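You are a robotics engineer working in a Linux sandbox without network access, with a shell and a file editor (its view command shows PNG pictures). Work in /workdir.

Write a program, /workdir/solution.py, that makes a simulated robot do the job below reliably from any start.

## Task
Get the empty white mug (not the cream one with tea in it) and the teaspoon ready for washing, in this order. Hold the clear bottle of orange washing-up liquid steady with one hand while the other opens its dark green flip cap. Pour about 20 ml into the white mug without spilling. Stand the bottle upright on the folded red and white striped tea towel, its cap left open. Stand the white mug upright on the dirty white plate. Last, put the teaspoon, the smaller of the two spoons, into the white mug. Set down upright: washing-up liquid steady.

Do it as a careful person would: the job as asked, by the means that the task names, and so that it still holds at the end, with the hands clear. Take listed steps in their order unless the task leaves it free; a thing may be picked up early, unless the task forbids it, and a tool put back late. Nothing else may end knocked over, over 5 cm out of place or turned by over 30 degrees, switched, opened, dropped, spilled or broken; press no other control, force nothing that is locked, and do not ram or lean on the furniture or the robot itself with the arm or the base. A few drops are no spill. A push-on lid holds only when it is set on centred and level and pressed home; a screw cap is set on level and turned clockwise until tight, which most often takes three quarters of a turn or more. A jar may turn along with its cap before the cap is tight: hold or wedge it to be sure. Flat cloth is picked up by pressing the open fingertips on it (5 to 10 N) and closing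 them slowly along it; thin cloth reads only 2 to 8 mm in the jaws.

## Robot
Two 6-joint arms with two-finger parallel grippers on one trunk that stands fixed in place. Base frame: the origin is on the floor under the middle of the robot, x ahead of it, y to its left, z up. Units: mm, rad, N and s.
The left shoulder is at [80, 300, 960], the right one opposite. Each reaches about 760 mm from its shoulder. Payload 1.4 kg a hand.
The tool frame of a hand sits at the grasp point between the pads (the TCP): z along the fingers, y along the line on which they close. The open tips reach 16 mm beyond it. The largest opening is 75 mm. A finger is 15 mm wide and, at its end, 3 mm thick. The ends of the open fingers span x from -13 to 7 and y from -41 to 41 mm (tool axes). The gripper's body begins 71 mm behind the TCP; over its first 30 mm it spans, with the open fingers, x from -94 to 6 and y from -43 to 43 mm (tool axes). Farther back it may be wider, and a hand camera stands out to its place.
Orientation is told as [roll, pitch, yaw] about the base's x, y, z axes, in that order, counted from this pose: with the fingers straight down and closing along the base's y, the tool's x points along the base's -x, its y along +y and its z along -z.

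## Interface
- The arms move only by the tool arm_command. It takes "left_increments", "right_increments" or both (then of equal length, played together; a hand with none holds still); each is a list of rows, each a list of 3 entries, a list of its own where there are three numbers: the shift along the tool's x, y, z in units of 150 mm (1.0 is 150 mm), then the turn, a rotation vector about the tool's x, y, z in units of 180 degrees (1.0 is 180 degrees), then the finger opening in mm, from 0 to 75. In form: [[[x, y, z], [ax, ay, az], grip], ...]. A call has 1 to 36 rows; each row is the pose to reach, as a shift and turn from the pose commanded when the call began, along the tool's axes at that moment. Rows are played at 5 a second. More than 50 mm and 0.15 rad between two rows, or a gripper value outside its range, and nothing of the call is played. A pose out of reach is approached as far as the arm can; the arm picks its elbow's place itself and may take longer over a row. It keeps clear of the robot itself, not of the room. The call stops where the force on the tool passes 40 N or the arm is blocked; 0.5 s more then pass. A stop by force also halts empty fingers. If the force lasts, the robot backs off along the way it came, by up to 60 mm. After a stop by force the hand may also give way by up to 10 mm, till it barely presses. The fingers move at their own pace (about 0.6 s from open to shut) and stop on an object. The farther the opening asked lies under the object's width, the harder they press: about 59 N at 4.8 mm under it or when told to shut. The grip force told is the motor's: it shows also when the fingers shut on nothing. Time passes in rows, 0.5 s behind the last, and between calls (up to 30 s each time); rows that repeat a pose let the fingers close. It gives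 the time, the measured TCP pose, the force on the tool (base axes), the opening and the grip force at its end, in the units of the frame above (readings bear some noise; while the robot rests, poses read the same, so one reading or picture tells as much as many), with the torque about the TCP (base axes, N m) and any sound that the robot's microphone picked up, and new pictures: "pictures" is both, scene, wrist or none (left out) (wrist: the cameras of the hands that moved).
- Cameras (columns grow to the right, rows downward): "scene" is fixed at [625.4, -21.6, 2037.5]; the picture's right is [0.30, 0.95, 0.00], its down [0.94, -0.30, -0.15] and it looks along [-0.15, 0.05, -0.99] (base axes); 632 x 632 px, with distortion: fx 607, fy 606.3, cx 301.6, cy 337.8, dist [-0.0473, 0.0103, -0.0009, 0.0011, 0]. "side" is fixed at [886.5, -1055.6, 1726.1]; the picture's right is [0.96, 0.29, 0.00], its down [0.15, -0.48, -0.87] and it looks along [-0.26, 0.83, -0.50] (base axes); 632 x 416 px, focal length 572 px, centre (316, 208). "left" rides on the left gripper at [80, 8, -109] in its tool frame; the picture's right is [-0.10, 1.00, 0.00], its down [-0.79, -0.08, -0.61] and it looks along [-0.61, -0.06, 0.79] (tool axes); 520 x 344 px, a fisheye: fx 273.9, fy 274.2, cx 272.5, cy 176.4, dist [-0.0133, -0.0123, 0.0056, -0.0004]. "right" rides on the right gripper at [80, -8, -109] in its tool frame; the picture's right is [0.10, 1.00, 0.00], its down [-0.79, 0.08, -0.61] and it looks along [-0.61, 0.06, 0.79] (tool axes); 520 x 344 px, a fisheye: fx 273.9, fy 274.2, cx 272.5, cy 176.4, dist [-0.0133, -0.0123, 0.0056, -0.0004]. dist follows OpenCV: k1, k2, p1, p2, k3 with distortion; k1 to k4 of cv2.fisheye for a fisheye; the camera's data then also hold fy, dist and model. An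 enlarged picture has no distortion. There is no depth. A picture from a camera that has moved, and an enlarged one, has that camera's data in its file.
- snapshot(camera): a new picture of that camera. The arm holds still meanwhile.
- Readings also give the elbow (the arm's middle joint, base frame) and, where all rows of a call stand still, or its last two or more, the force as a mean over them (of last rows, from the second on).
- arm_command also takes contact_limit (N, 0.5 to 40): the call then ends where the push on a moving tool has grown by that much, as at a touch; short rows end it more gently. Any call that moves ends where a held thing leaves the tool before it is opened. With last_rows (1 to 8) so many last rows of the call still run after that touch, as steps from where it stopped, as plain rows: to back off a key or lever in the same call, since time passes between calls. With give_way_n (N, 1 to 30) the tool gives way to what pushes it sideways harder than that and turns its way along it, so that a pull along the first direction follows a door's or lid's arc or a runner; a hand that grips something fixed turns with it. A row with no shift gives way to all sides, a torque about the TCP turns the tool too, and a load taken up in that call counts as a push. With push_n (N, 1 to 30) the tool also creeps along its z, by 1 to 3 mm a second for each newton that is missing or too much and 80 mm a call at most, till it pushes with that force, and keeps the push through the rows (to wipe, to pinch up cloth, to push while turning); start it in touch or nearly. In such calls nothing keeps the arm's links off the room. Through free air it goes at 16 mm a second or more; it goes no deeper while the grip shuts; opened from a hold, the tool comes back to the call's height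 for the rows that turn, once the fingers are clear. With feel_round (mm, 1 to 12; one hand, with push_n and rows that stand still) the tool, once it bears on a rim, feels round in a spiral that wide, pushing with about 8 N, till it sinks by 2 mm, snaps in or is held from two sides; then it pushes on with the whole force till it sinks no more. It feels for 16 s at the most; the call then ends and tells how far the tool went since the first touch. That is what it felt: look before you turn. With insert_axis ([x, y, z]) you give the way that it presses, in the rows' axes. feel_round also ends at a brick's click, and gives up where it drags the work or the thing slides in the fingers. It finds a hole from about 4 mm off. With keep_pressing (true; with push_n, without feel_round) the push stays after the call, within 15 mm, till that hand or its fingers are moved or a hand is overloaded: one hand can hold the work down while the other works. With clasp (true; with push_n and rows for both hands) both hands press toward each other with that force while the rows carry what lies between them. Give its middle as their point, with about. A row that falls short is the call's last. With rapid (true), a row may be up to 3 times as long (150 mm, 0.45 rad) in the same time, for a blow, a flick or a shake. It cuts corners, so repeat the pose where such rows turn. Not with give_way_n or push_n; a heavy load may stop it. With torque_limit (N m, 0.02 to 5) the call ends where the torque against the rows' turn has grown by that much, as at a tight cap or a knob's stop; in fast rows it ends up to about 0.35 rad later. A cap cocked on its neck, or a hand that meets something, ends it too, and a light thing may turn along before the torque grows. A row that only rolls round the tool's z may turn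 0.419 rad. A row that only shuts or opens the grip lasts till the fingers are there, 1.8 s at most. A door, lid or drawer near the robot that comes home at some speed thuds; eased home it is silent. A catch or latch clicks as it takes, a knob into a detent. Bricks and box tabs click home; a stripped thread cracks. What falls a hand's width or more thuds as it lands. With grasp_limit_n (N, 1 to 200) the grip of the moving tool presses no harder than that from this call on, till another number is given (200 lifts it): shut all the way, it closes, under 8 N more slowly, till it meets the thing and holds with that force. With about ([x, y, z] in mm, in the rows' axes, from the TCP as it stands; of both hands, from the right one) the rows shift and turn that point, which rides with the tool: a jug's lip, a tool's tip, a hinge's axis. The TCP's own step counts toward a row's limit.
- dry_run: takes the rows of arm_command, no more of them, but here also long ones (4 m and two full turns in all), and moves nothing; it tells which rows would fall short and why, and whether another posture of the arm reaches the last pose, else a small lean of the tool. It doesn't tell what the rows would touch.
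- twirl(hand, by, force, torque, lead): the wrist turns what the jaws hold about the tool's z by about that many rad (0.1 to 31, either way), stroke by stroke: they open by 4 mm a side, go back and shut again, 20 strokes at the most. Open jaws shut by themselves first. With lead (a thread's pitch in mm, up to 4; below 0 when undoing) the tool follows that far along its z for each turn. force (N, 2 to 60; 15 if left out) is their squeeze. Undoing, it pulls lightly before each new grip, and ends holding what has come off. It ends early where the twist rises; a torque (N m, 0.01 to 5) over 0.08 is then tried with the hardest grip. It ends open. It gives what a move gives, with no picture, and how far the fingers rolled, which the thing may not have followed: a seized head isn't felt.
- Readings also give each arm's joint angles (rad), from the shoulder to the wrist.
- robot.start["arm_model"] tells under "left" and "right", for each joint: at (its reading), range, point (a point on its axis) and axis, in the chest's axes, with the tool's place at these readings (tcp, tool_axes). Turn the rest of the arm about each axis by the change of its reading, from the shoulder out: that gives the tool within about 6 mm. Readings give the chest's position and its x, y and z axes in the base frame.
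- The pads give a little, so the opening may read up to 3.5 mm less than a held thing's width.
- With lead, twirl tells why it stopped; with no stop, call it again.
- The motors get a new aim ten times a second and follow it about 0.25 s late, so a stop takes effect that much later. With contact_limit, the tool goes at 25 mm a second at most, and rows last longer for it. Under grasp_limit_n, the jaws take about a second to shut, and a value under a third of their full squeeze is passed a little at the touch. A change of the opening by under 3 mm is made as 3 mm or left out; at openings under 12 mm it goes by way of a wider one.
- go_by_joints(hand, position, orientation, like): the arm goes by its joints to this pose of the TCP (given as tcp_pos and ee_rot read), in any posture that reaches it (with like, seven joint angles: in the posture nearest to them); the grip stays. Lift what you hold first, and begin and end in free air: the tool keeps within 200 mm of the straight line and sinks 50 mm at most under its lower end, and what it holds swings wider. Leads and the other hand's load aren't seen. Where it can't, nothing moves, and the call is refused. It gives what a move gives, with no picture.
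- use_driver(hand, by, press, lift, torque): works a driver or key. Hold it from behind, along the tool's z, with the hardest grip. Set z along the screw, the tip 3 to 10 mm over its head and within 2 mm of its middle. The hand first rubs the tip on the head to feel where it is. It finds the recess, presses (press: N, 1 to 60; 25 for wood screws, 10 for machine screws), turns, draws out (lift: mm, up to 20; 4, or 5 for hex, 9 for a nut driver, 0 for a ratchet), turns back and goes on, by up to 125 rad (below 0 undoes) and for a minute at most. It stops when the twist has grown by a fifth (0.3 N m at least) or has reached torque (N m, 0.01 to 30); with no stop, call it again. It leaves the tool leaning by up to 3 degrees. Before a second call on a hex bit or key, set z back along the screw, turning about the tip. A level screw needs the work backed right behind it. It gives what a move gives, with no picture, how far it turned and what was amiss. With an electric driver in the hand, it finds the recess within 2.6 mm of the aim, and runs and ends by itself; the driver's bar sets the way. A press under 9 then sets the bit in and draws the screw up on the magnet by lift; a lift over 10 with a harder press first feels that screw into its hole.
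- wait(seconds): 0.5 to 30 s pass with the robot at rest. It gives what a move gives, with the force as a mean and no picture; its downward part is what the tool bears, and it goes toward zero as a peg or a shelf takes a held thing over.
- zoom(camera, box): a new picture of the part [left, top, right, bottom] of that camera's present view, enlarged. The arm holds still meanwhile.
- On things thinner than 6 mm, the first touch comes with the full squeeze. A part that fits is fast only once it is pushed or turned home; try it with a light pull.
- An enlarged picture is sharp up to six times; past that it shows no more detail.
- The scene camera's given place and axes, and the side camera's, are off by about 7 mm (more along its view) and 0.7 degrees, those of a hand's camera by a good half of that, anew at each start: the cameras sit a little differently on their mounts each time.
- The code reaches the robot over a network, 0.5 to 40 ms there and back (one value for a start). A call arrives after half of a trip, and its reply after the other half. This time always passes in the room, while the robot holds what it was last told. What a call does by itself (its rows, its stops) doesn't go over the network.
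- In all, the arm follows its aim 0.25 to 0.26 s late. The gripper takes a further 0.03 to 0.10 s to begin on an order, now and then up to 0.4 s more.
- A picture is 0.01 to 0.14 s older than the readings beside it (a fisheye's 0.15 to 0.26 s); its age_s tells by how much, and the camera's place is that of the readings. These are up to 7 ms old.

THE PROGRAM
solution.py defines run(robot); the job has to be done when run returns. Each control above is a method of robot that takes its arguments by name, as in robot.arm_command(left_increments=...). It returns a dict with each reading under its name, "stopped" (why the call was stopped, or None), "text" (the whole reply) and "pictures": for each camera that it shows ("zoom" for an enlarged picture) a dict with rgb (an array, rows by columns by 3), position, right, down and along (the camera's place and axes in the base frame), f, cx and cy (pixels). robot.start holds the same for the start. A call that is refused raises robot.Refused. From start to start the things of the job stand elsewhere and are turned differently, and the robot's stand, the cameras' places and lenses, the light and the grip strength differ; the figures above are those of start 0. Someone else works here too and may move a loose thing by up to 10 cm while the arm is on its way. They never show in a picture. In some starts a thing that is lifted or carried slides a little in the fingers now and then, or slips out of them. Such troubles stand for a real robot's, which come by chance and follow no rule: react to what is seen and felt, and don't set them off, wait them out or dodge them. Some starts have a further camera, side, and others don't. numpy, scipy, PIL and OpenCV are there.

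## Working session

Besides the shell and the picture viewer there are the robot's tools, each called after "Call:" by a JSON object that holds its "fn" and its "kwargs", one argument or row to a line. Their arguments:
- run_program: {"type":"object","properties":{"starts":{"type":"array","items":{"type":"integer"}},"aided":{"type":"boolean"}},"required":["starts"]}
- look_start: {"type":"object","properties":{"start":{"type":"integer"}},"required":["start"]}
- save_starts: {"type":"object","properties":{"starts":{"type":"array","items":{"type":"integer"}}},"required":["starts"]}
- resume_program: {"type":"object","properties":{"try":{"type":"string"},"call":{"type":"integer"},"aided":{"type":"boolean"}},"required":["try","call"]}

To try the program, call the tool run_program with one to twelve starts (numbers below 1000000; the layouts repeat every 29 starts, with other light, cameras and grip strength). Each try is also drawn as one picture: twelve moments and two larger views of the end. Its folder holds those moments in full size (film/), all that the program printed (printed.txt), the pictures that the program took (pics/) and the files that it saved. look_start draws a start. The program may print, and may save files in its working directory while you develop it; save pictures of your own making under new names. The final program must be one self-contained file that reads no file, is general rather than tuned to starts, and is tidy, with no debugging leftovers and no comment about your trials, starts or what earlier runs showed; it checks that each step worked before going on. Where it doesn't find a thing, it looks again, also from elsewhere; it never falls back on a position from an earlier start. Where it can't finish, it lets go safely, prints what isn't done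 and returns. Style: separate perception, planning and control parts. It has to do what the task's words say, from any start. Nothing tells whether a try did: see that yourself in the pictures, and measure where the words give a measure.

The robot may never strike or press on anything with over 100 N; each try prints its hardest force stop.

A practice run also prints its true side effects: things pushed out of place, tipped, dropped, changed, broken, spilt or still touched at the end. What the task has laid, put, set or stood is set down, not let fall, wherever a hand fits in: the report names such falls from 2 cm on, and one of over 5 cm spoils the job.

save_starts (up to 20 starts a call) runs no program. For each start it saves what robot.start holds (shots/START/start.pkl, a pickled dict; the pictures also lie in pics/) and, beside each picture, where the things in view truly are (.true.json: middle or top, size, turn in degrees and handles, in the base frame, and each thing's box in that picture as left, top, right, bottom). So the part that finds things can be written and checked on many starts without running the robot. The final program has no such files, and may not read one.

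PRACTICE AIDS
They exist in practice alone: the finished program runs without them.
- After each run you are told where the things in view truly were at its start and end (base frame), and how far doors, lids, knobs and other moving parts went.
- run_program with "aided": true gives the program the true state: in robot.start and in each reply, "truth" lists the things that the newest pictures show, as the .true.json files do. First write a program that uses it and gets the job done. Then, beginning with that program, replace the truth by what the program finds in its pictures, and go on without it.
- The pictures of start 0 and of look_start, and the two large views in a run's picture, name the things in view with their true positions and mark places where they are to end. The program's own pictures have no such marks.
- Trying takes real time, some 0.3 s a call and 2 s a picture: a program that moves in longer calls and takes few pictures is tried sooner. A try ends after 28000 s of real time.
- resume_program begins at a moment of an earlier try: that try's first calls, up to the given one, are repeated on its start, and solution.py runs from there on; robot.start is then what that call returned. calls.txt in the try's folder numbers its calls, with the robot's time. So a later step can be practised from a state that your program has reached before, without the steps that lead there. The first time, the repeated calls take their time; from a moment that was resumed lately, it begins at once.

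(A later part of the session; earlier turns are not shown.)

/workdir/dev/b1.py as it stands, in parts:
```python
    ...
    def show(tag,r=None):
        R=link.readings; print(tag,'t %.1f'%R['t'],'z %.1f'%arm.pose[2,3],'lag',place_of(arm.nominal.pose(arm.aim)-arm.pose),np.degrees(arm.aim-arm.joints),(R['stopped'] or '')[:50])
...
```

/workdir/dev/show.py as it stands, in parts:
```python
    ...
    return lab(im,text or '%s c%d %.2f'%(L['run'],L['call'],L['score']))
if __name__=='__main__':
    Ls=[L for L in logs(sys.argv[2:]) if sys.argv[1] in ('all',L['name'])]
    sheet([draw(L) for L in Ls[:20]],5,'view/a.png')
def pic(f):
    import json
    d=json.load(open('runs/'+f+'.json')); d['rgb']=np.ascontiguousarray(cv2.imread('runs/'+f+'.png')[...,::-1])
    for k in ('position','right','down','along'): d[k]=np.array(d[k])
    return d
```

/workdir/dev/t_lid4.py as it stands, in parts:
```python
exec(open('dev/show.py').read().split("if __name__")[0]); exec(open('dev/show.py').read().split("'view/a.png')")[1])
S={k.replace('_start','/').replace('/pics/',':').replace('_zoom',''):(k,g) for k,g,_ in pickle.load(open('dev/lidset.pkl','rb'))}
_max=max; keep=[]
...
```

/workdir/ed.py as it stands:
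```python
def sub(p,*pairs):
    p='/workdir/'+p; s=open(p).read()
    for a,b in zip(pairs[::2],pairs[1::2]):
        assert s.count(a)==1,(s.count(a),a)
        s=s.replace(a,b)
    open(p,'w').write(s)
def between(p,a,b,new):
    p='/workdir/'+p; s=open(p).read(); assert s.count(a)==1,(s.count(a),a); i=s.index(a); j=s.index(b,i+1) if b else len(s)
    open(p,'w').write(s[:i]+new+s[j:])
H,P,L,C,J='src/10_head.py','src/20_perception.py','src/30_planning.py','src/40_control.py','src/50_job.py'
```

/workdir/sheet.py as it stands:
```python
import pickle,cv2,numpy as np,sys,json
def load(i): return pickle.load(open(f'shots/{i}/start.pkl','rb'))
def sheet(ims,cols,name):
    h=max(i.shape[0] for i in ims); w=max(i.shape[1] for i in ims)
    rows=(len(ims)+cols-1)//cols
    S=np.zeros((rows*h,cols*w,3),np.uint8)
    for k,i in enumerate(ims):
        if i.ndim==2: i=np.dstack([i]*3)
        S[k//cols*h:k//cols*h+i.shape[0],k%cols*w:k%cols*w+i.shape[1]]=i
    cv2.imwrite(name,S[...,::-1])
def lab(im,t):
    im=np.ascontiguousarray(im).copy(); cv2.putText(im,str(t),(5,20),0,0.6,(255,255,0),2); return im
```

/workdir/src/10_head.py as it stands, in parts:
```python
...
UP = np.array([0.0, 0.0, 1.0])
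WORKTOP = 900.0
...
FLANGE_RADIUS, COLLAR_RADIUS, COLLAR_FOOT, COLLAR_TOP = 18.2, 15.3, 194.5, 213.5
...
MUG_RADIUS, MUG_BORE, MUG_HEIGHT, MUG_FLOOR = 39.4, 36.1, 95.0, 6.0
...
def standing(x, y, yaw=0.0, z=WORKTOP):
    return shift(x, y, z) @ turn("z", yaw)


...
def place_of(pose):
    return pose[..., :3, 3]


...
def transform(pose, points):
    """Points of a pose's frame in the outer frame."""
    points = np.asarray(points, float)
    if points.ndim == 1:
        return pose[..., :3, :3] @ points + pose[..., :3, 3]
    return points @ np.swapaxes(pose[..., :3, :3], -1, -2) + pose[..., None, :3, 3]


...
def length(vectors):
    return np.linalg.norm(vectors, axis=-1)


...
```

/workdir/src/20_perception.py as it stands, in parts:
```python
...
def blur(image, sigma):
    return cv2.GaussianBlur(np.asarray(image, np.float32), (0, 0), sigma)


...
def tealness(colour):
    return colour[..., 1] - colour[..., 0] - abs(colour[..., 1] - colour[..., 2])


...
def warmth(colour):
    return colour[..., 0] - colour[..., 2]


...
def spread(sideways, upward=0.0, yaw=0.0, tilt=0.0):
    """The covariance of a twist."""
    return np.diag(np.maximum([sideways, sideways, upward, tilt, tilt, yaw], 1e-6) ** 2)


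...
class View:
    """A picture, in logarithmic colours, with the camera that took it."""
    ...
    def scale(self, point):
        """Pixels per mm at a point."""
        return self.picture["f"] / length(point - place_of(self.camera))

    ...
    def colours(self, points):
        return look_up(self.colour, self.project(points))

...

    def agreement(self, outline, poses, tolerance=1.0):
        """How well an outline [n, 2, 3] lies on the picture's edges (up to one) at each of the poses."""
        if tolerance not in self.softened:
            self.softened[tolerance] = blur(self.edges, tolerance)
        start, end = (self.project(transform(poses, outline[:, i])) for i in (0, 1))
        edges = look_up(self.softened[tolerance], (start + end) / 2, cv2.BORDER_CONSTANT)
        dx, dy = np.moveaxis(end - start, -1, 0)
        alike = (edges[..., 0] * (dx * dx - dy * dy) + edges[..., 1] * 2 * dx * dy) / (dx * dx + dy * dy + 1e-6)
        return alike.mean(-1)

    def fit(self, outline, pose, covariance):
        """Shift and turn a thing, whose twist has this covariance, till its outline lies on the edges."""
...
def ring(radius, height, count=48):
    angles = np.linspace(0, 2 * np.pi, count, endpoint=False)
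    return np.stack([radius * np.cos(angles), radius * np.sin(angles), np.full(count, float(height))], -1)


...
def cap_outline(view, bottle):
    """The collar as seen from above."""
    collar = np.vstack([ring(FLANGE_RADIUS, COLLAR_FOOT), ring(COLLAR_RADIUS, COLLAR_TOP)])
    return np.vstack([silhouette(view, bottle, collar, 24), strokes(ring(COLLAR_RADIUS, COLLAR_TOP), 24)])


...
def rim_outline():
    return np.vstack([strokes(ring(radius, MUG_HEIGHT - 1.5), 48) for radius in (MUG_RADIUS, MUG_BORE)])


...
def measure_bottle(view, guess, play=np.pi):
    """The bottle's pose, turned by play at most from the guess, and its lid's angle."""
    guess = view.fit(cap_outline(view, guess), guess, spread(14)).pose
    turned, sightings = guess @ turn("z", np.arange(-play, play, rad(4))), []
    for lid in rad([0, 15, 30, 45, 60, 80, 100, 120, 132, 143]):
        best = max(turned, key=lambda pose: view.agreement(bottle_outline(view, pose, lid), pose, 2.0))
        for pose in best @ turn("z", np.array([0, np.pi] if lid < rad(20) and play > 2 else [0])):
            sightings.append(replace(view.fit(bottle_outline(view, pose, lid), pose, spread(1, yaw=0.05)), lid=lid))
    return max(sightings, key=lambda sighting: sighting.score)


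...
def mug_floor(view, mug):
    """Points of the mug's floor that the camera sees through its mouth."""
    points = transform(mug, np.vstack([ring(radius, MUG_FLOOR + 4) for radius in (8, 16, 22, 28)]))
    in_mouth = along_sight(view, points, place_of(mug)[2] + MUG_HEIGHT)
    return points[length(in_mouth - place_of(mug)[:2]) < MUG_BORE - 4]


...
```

```bash
cd /workdir; cut -c1-170 runs/038_start8/printed.txt | head -40; python3 - <<'E'
import cv2,numpy as np
ims=[np.uint8(255*(cv2.imread('runs/038_start8/pics/%s_zoom.png'%n)/255.)**.7) for n in ('126','127')]
cv2.imwrite('view/a.png',np.hstack(ims))
E
```

```text
[5 9s] note plate (434,-62,900,0) 0.84  
[5 9s] note towel (670,64,900,45) 0.92  
[6 9s] note bottle (430,151,900,-31) 0.63 lid 0 [ 440  146 1007] y-30.0 t0
[7 9s] note mug (458,433,899,101) 0.82  [463 447 947] y102.0 t0
[8 9s] tint 0.03 n180
[9 9s] note spoon (488,-281,900,22) 0.66  [ 501 -285  907] y23.0 t0
[30 41s] gripped left bottle  y-31 p0 gap 45.6 miss [-1.3  0.8  0.9]
[31 44s] lifted bottle w 3.3 z 933.0 gap 45.6
[38 56s] set bottle (424,-224,900,-100) miss [ 0.5 -4.   6.6]
[55 73s] shut 28.5
[56 78s] TROUBLE the right arm stopped: stopped in row 21 (right hand): the held thing left the tool; the commanded pose is now the measured one
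Looking again, as the right arm stopped: stopped in row 21 (right hand): the held thing left the tool; the commanded pose is now the measured one.
[65 92s] NOTSEEN bottle (416,-222,900,-99) 0.33 lid 0 [ 427 -225 1007] y-100.0 t0
[70 99s] note bottle (424,-230,900,-122) 0.47 lid 0 [ 427 -225 1007] y-100.0 t0
[94 131s] sight right cap 0.37 [-4.9  0.7 -5.1] [ 0.6  0.7 -3.7] sd [4.2 4.3 3.3] chi 2
[98 135s] gripped right bottle NECK y-17 p0 gap 33.0 miss [-0.6  0.2  0.8]
[99 138s] TROUBLE the bottle has slipped
Looking again, as the bottle has slipped.
[105 144s] note bottle (407,-225,899,-100) 0.39 lid 45 [ 419 -230 1007] y-98.0 t0
[134 182s] gripped left bottle  y-98 p0 gap 45.6 miss [ 2.7  1.3 -1.9]
[141 189s] sight right cap 0.33 [-2.4  0.4 -1.8] [0.2 0.4 0.6] sd [4.3 4.4 3.1] chi 0
[150 201s] NOTSEEN bottle (403,-224,899,-96) 0.37 lid 145 [ 418 -230 1007] y-98.0 t0
[150 201s] TROUBLE the lid is not seen to be open
Looking again, as the lid is not seen to be open.
[184 247s] gripped left bottle  y-95 p0 gap 45.6 miss [-0.7  1.3 -0.7]
[185 250s] lifted bottle w 3.3 z 932.0 gap 45.6
[188 259s] confirm mug 96 0.71/0.71
[192 270s] BEAT rows 15 dt 3.60 tilt before 72.9 after 72.7
[194 274s] tint 0.68 n180
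[194 274s] cpu 27
```

View /workdir/view/a.png

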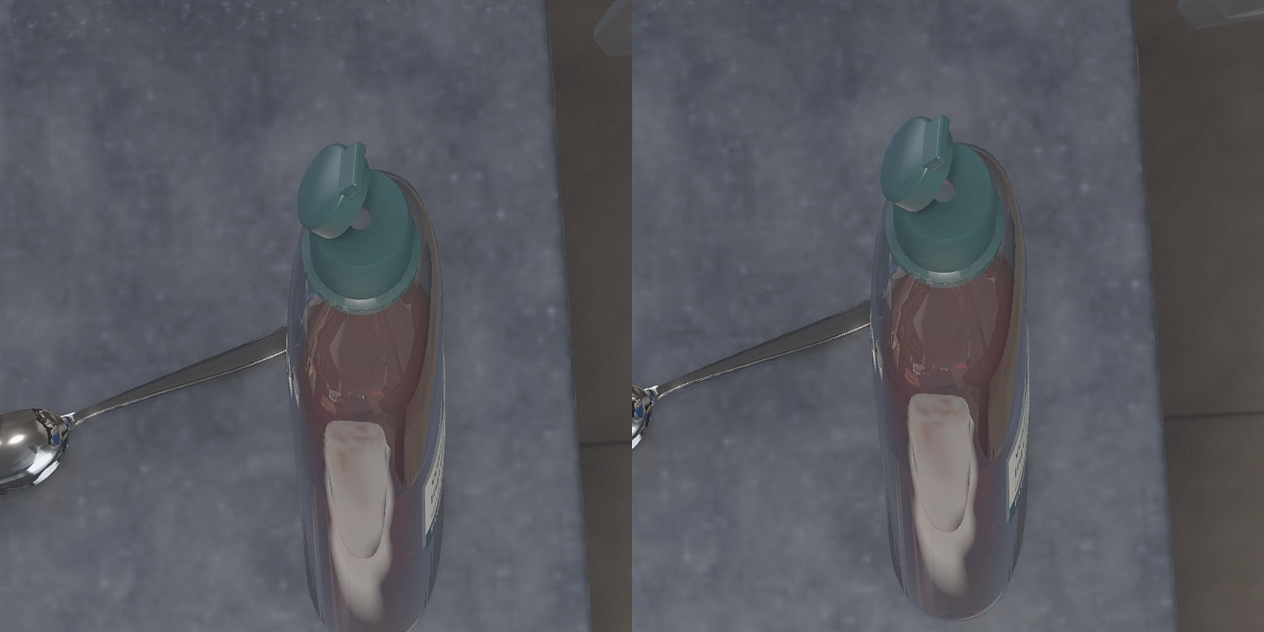

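```bash
cd /workdir; export PYTHONPATH=$PYTHONPATH:. OMP_NUM_THREADS=1 OPENBLAS_NUM_THREADS=1; cat > dev/t_lid3.py <<'E'
exec(open('dev/show.py').read().split("if __name__")[0]); exec(open('dev/show.py').read().split("'view/a.png')")[1])
S={k.replace('_start','/').replace('/pics/',':').replace('_zoom',''):(k,g) for k,g,_ in pickle.load(open('dev/lidset.pkl','rb'))}
skip='020/14:116 027/14:081 029/7:207 030/13:171 030/2:082 030/3:148 031/7:162 029/18:077'.split()
rs=np.random.default_rng(int(sys.argv[1])); bad=[0,0,0]; n=0
for name,(k,g) in S.items():
    if name in skip: continue
    p=pic(k); v=View(p); R=[]
    def masked(r):
        vt=View(p); vt.edges=v.edges*(ndimage.distance_transform_edt(blur(tealness(v.colour),2)<.08)<r*v.scale(np.r_[g,1110]))[...,None].astype(np.float32); return vt
    V=[v,masked(3),masked(6)]
    for rep in range(6 if name.startswith('038/8') else 1):
        G=standing(*(g+rs.normal(0,12,2)))
        R=[w.fit(cap_outline(v,G),G,spread(14)) for w in V]; sc=[float(v.agreement(cap_outline(v,s.pose),s.pose)) for s in R]
        best=R[np.argmax(sc)]; d=[length(place_of(s.pose-best.pose)) for s in R]; n+=1
        if max(d)>1.5 or length(place_of(best.pose)[:2]-g)>14: print(name,np.round(d,1),np.round(sc,2),np.round([length(place_of(s.pose)[:2]-g) for s in R]),np.round(length(place_of(G)[:2]-g)))
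print(n)
E
python3 dev/t_lid3.py 0 > /tmp/o0 & python3 dev/t_lid3.py 1 > /tmp/o1; wait; cat /tmp/o0 /tmp/o1
```

```text
024/10:007 [0.  2.9 0. ] [0.49 0.47 0.49] [10.  8.  9.] 7.0
027/14:076 [0.  0.4 0.5] [0.74 0.72 0.7 ] [27. 27. 27.] 19.0
027/14:099 [0.1 0.  0.1] [0.62 0.62 0.62] [29. 29. 29.] 5.0
027/14:129 [0.  0.1 0. ] [0.63 0.62 0.63] [29. 29. 29.] 29.0
027/14:130 [0. 0. 0.] [0.62 0.62 0.62] [29. 29. 29.] 27.0
027/14:160 [0.1 0.1 0. ] [0.61 0.61 0.61] [29. 29. 29.] 15.0
029/13:089 [0.  0.4 0.3] [0.72 0.7  0.71] [28. 28. 28.] 13.0
029/13:103 [0.  0.2 0.2] [0.71 0.7  0.69] [28. 28. 28.] 7.0
029/13:117 [0.  0.3 0.3] [0.7  0.69 0.68] [28. 28. 28.] 23.0
029/13:131 [0.  0.1 0.3] [0.7  0.7  0.68] [28. 28. 28.] 13.0
029/13:144 [0.  0.3 0.3] [0.7  0.69 0.68] [28. 28. 28.] 13.0
029/13:157 [0.  0.3 0.3] [0.71 0.69 0.69] [28. 28. 28.] 19.0
029/13:170 [0.  0.3 0.3] [0.7  0.69 0.68] [28. 28. 28.] 11.0
029/18:072 [0.  0.5 0.1] [0.65 0.63 0.65] [26. 27. 26.] 7.0
029/18:097 [0. 0. 0.] [0.56 0.56 0.56] [26. 26. 26.] 3.0
029/18:101 [0. 0. 0.] [0.55 0.55 0.55] [26. 26. 26.] 12.0
029/18:110 [0.  0.1 0.1] [0.56 0.56 0.56] [26. 26. 26.] 19.0
029/18:119 [46.2  0.2  0. ] [0.31 0.55 0.55] [20. 26. 26.] 17.0
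029/18:128 [0. 0. 0.] [0.57 0.56 0.57] [26. 26. 26.] 14.0
029/18:137 [0.  0.1 0. ] [0.56 0.56 0.56] [26. 26. 26.] 17.0
029/18:146 [0.  0.3 0.3] [0.54 0.53 0.54] [26. 26. 26.] 9.0
029/18:155 [0.  0.1 0. ] [0.57 0.57 0.57] [26. 26. 26.] 17.0
029/7:163 [0.  0.1 0. ] [0.57 0.57 0.57] [23. 23. 23.] 13.0
029/7:183 [0.1 0.1 0. ] [0.72 0.71 0.72] [27. 27. 27.] 22.0
029/7:227 [0.  0.3 0. ] [0.62 0.61 0.62] [29. 29. 29.] 32.0
029/7:234 [0. 0. 0.] [0.63 0.63 0.63] [29. 29. 29.] 7.0
029/7:247 [0.  0.2 0.1] [0.61 0.61 0.61] [29. 29. 29.] 6.0
029/7:263 [0.  0.2 0. ] [0.61 0.61 0.61] [29. 29. 29.] 6.0
029/7:275 [0.  0.3 0. ] [0.61 0.6  0.61] [29. 29. 29.] 23.0
029/7:291 [0.  0.2 0. ] [0.61 0.61 0.61] [29. 29. 29.] 16.0
029/7:303 [0.  0.2 0. ] [0.62 0.62 0.62] [29. 29. 29.] 4.0
030/13:117 [0.  1.3 0.5] [0.66 0.54 0.66] [26. 28. 27.] 4.0
030/13:136 [0.  2.  1.4] [0.56 0.43 0.48] [22. 24. 24.] 32.0
030/13:137 [0.  2.2 1.3] [0.57 0.42 0.5 ] [22. 24. 23.] 7.0
030/13:192 [0.  1.1 1.1] [0.55 0.43 0.43] [24. 25. 25.] 7.0
030/13:224 [0.  1.1 1.7] [0.56 0.43 0.41] [24. 25. 25.] 22.0
030/13:249 [0. 1. 1.] [0.55 0.45 0.45] [24. 25. 25.] 18.0
030/13:286 [0.  2.2 2. ] [0.55 0.39 0.4 ] [24. 25. 25.] 23.0
030/13:320 [0.  1.1 1. ] [0.54 0.44 0.45] [24. 25. 25.] 13.0
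030/2:075 [0.  0.4 0.3] [0.69 0.67 0.68] [25. 25. 25.] 8.0
030/2:105 [0.  0.2 0. ] [0.57 0.57 0.57] [26. 26. 26.] 22.0
030/2:142 [0.3 0.  0.3] [0.57 0.57 0.57] [26. 26. 26.] 23.0
030/2:179 [0.  0.3 0. ] [0.56 0.56 0.56] [26. 26. 26.] 13.0
030/2:208 [0.1 0.  0. ] [0.57 0.57 0.57] [26. 26. 26.] 8.0
030/2:251 [0.  0.1 0. ] [0.57 0.57 0.57] [26. 26. 26.] 8.0
030/3:140 [0.  0.1 0.4] [0.68 0.68 0.66] [28. 28. 28.] 7.0
030/3:169 [35.7 27.5  0. ] [0.37 0.13 0.6 ] [38.  4. 25.] 28.0
030/3:199 [0.  0.2 0.3] [0.59 0.59 0.57] [26. 26. 26.] 13.0
030/3:236 [0.  2.2 2.2] [0.6  0.48 0.48] [26. 26. 26.] 20.0
030/3:264 [0.  0.3 0.4] [0.6  0.58 0.57] [26. 26. 26.] 17.0
031/7:120 [0.  0.1 0. ] [0.56 0.56 0.56] [22. 22. 22.] 17.0
031/7:138 [0.  0.1 0. ] [0.66 0.66 0.66] [27. 27. 27.] 28.0
031/7:181 [0.  0.1 0.1] [0.61 0.61 0.61] [29. 28. 28.] 12.0
031/7:211 [0.1 0.2 0. ] [0.63 0.62 0.63] [29. 28. 29.] 7.0
031/7:228 [0.1 0.2 0. ] [0.62 0.62 0.62] [29. 28. 29.] 7.0
031/7:274 [0.  0.2 0. ] [0.63 0.63 0.63] [29. 28. 29.] 38.0
038/0:082 [0.  0.1 0. ] [0.69 0.69 0.69] [26. 26. 26.] 21.0
038/1:182 [0.1 0.  0. ] [0.67 0.67 0.67] [27. 27. 27.] 17.0
038/4:075 [0. 0. 0.] [0.57 0.57 0.57] [25. 25. 25.] 8.0
038/4:081 [0.1 0.  0. ] [0.57 0.57 0.57] [26. 26. 26.] 30.0
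038/4:082 [0. 0. 0.] [0.59 0.59 0.59] [26. 26. 26.] 10.0
038/8:079 [2.9 2.9 0. ] [0.33 0.33 0.36] [14. 14. 11.] 9.0
038/8:080 [3.  0.  2.9] [0.34 0.35 0.34] [13. 11. 13.] 12.0
038/8:126 [43.3  0.1  0. ] [0.27 0.35 0.35] [33. 13. 13.] 16.0
038/8:126 [43.4  0.   0.1] [0.28 0.36 0.35] [33. 13. 13.] 5.0
038/8:127 [43.5  0.   0. ] [0.27 0.35 0.35] [33. 13. 13.] 13.0
038/8:127 [43.  0.  0.] [0.28 0.35 0.35] [32. 13. 13.] 14.0
038/8:178 [0. 0. 0.] [0.56 0.56 0.56] [29. 29. 29.] 12.0
038/8:178 [0. 0. 0.] [0.56 0.56 0.56] [29. 29. 29.] 7.0
038/8:178 [0. 0. 0.] [0.56 0.56 0.56] [29. 29. 29.] 4.0
038/8:178 [0.  0.1 0. ] [0.56 0.56 0.56] [29. 29. 29.] 18.0
038/8:178 [0.1 0.  0.1] [0.56 0.56 0.56] [29. 29. 29.] 8.0
038/8:178 [0. 0. 0.] [0.56 0.56 0.56] [29. 29. 29.] 6.0
038/9:102 [0. 0. 0.] [0.52 0.52 0.52] [27. 27. 27.] 13.0
039/0:075 [0.  0.1 0.1] [0.67 0.67 0.67] [26. 26. 26.] 17.0
039/2:077 [0.  1.1 0.3] [0.61 0.54 0.61] [25. 26. 25.] 22.0
039/3:134 [0.  0.2 0.3] [0.69 0.68 0.68] [28. 28. 28.] 30.0
039/5:079 [0.  1.6 0. ] [0.59 0.56 0.59] [12. 10. 12.] 18.0
039/5:135 [0.  0.7 0.2] [0.66 0.63 0.66] [25. 26. 25.] 16.0
039/6:082 [0.  0.4 0. ] [0.68 0.66 0.68] [30. 30. 30.] 12.0
183
024/10:007 [0.  2.9 0. ] [0.49 0.47 0.48] [10.  8. 10.] 7.0
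027/14:076 [0.  0.4 0.4] [0.74 0.72 0.71] [27. 27. 27.] 11.0
027/14:099 [0. 0. 0.] [0.62 0.62 0.62] [29. 29. 29.] 2.0
027/14:129 [0.1 0.1 0. ] [0.63 0.62 0.63] [29. 29. 29.] 6.0
027/14:130 [0. 0. 0.] [0.62 0.62 0.62] [29. 29. 29.] 13.0
027/14:160 [0.1 0.1 0. ] [0.61 0.61 0.61] [29. 29. 29.] 11.0
029/13:089 [0.  0.2 0.2] [0.72 0.71 0.71] [28. 28. 28.] 30.0
029/13:103 [0.  0.2 0.2] [0.71 0.69 0.69] [28. 28. 28.] 2.0
029/13:117 [0.  0.2 0.3] [0.7  0.69 0.68] [28. 28. 28.] 18.0
029/13:131 [0.  0.1 0.2] [0.7  0.7  0.69] [28. 28. 28.] 13.0
029/13:144 [0.  0.2 0.3] [0.7  0.69 0.68] [28. 28. 28.] 8.0
029/13:157 [0.  0.2 0.2] [0.7  0.7  0.69] [28. 28. 28.] 15.0
029/13:170 [0.  0.2 0.3] [0.7  0.69 0.68] [28. 28. 28.] 21.0
029/18:072 [0.  0.5 0.1] [0.65 0.63 0.65] [26. 27. 26.] 8.0
029/18:097 [0. 0. 0.] [0.56 0.56 0.56] [26. 26. 26.] 10.0
029/18:101 [0. 0. 0.] [0.55 0.55 0.55] [26. 26. 26.] 0.0
029/18:110 [0.1 0.1 0. ] [0.56 0.56 0.56] [26. 26. 26.] 10.0
029/18:119 [0.  0.2 0. ] [0.55 0.55 0.55] [26. 26. 26.] 15.0
029/18:128 [0.  0.1 0. ] [0.57 0.56 0.56] [26. 26. 26.] 26.0
029/18:137 [41.1  0.   0.1] [0.31 0.56 0.56] [49. 26. 26.] 31.0
029/18:146 [0. 0. 0.] [0.53 0.53 0.53] [26. 26. 26.] 33.0
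029/18:155 [0.  0.2 0. ] [0.57 0.57 0.57] [26. 26. 26.] 17.0
029/7:163 [0.1 0.1 0. ] [0.57 0.57 0.57] [23. 23. 22.] 10.0
029/7:183 [0.  0.1 0. ] [0.72 0.71 0.72] [27. 27. 27.] 12.0
029/7:227 [0.  0.2 0. ] [0.62 0.62 0.62] [29. 29. 29.] 13.0
029/7:234 [0.  0.2 0. ] [0.63 0.62 0.63] [29. 29. 29.] 22.0
029/7:247 [0.  0.1 0. ] [0.61 0.61 0.61] [29. 29. 29.] 1.0
029/7:263 [0.  0.3 0. ] [0.61 0.61 0.61] [29. 29. 29.] 8.0
029/7:275 [0.  0.3 0. ] [0.61 0.6  0.61] [29. 29. 29.] 6.0
029/7:291 [0.  0.2 0.1] [0.61 0.61 0.61] [29. 29. 29.] 14.0
029/7:303 [0.  0.2 0. ] [0.62 0.62 0.62] [29. 29. 29.] 12.0
030/13:117 [0.  1.2 0.5] [0.67 0.55 0.66] [26. 28. 27.] 14.0
030/13:136 [0.  2.3 1.5] [0.56 0.41 0.48] [22. 24. 24.] 26.0
030/13:137 [0.  2.2 1.3] [0.57 0.42 0.49] [22. 24. 23.] 11.0
030/13:192 [0.  1.1 1.2] [0.55 0.43 0.43] [24. 25. 25.] 8.0
030/13:224 [0.  0.9 1.8] [0.56 0.47 0.41] [24. 25. 25.] 12.0
030/13:249 [0.  0.9 0.9] [0.55 0.46 0.47] [24. 25. 25.] 24.0
030/13:286 [0.  2.2 1.9] [0.56 0.39 0.4 ] [24. 25. 25.] 7.0
030/13:320 [0. 1. 1.] [0.54 0.44 0.45] [24. 25. 25.] 2.0
030/2:075 [0.  0.3 0.2] [0.69 0.66 0.68] [25. 25. 25.] 22.0
030/2:105 [0.  0.2 0.1] [0.57 0.56 0.57] [26. 26. 26.] 16.0
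030/2:142 [0.  0.1 0. ] [0.57 0.57 0.57] [26. 26. 26.] 18.0
030/2:179 [0.  0.2 0. ] [0.56 0.56 0.56] [26. 26. 26.] 6.0
030/2:208 [51.5 29.2  0. ] [0.23 0.15 0.57] [29.  5. 26.] 36.0
030/2:251 [0.  0.  0.1] [0.57 0.57 0.57] [26. 26. 26.] 17.0
030/3:140 [0.  0.  0.4] [0.68 0.68 0.66] [28. 28. 28.] 19.0
030/3:169 [0.  2.3 0.7] [0.6  0.48 0.57] [26. 26. 26.] 16.0
030/3:199 [58.3 30.5  0. ] [0.32 0.11 0.57] [32.  4. 26.] 35.0
030/3:236 [0.  2.5 2.6] [0.59 0.48 0.47] [26. 26. 26.] 19.0
030/3:264 [0.  0.1 0.4] [0.6  0.6  0.58] [26. 26. 26.] 13.0
031/7:120 [0.1 0.  0. ] [0.56 0.56 0.56] [22. 22. 22.] 12.0
031/7:138 [0.  0.1 0. ] [0.66 0.66 0.66] [27. 27. 27.] 10.0
031/7:181 [0.  0.1 0. ] [0.61 0.61 0.61] [28. 28. 28.] 7.0
031/7:211 [0.  0.1 0. ] [0.63 0.62 0.63] [29. 29. 29.] 14.0
031/7:228 [0.  0.1 0. ] [0.62 0.62 0.62] [29. 29. 29.] 6.0
031/7:274 [0.  0.2 0. ] [0.63 0.63 0.63] [29. 29. 29.] 4.0
038/0:082 [0.1 0.  0. ] [0.68 0.68 0.68] [26. 26. 26.] 23.0
038/1:182 [0.  0.3 0. ] [0.68 0.67 0.68] [27. 27. 27.] 9.0
038/4:075 [0. 0. 0.] [0.57 0.57 0.57] [25. 25. 25.] 10.0
038/4:081 [0. 0. 0.] [0.57 0.57 0.57] [26. 26. 26.] 6.0
038/4:082 [0. 0. 0.] [0.59 0.59 0.59] [26. 26. 26.] 13.0
038/8:007 [0.  2.9 0. ] [0.57 0.56 0.57] [ 9. 10.  9.] 47.0
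038/8:079 [2.9 0.  2.9] [0.33 0.36 0.33] [14. 11. 14.] 10.0
038/8:079 [0.  0.  2.9] [0.36 0.36 0.33] [11. 11. 14.] 12.0
038/8:080 [0.  2.9 2.9] [0.35 0.34 0.34] [11. 13. 13.] 10.0
038/8:080 [0.1 0.  3. ] [0.35 0.35 0.34] [11. 11. 13.] 22.0
038/8:126 [43.4  0.   0. ] [0.28 0.36 0.35] [33. 13. 13.] 12.0
038/8:126 [43.1  0.   0.1] [0.28 0.36 0.36] [33. 13. 13.] 18.0
038/8:127 [43.  0.  0.] [0.28 0.35 0.35] [32. 13. 13.] 26.0
038/8:178 [0. 0. 0.] [0.56 0.56 0.56] [29. 29. 29.] 13.0
038/8:178 [0. 0. 0.] [0.56 0.56 0.56] [29. 29. 29.] 11.0
038/8:178 [0.  0.1 0. ] [0.56 0.56 0.56] [29. 29. 29.] 13.0
038/8:178 [0. 0. 0.] [0.56 0.56 0.56] [29. 29. 29.] 14.0
038/8:178 [0. 0. 0.] [0.56 0.56 0.56] [29. 29. 29.] 17.0
038/8:178 [0. 0. 0.] [0.56 0.56 0.56] [29. 29. 29.] 8.0
038/9:102 [0.1 0.1 0. ] [0.52 0.52 0.52] [27. 26. 26.] 15.0
039/0:075 [0.1 0.1 0. ] [0.67 0.67 0.67] [26. 26. 26.] 8.0
039/2:077 [0.  1.  0.3] [0.61 0.55 0.6 ] [25. 26. 25.] 13.0
039/3:134 [0.  0.1 0.2] [0.69 0.69 0.68] [28. 28. 28.] 20.0
039/5:079 [0.  1.6 0. ] [0.59 0.56 0.59] [12. 10. 12.] 11.0
039/5:135 [0.  0.6 0.3] [0.66 0.63 0.66] [25. 26. 25.] 9.0
039/6:082 [0.  0.3 0.1] [0.68 0.66 0.68] [30. 30. 30.] 9.0
183
```

```bash
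cd /workdir; export PYTHONPATH=$PYTHONPATH:. OMP_NUM_THREADS=1 OPENBLAS_NUM_THREADS=1; python3 - <<'E'
from ed import *
sub(P,'''    guess = view.fit(cap_outline(view, guess), guess, spread(14)).pose
''','''    from_green = ndimage.distance_transform_edt(blur(tealness(view.colour), 2) < 0.08)
    by_green = view.only(from_green < 6 * view.scale(transform(guess, COLLAR_TOP * UP)))
    guess = by_green.fit(cap_outline(view, guess), guess, spread(16)).pose
    guess = view.fit(cap_outline(view, guess), guess, spread(1.5)).pose
''','''    def agreement(self, outline''','''    def only(self, pixels):
        """This view with the edges of these pixels alone."""
        view = View(self.picture, self.camera)
        view.edges = self.edges * pixels[..., None]
        return view

    def agreement(self, outline''')
E
cat > dev/t_liq.py <<'E'
exec(open('dev/show.py').read().split("if __name__")[0]); exec(open('dev/show.py').read().split("'view/a.png')")[1])
import json
last={}; ims=[]
for f in sorted(glob.glob('runs/0[23]*/pics/*_zoom.json')):
    d=json.load(open(f))
    if d['position'][2]<1800: continue
    k=f[5:-5]; p=pic(k); v=View(p)
    ray=p['along']+p['right']*(316-p['cx'])/p['f']+p['down']*(316-p['cy'])/p['f']; g=p['position']+ray*(WORKTOP+70-p['position'][2])/ray[2]
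    G=standing(*g[:2])
    if v.agreement(rim_outline(),G,8.)<.05: continue
    s=v.fit(rim_outline(),G,spread(5))
    if s.score<.6: continue
    fl=mug_floor(v,s.pose); rim=transform(s.pose, ring(MUG_RADIUS - 1.6, MUG_HEIGHT)); v.colour=blur(v.colour,2)
    t=np.percentile(warmth(v.colours(fl)),[50,80,95])-np.median(warmth(v.colours(rim)))
    run=k.split('/')[0].split('_')[1]; key=(run,round(t[0]*8),round(t[2]*8))
    if key in last: continue
    last[key]=1; ims.append((t[2],lab(cv2.resize(p['rgb'][100:-100,100:-100],(200,200)),'%d %d %d'%tuple(100*t)),k))
ims.sort(key=lambda e:e[0]); sheet([i[1] for i in ims],8,'view/a.png'); print(len(ims))
E
python3 dev/t_liq.py
```

```text
38
```

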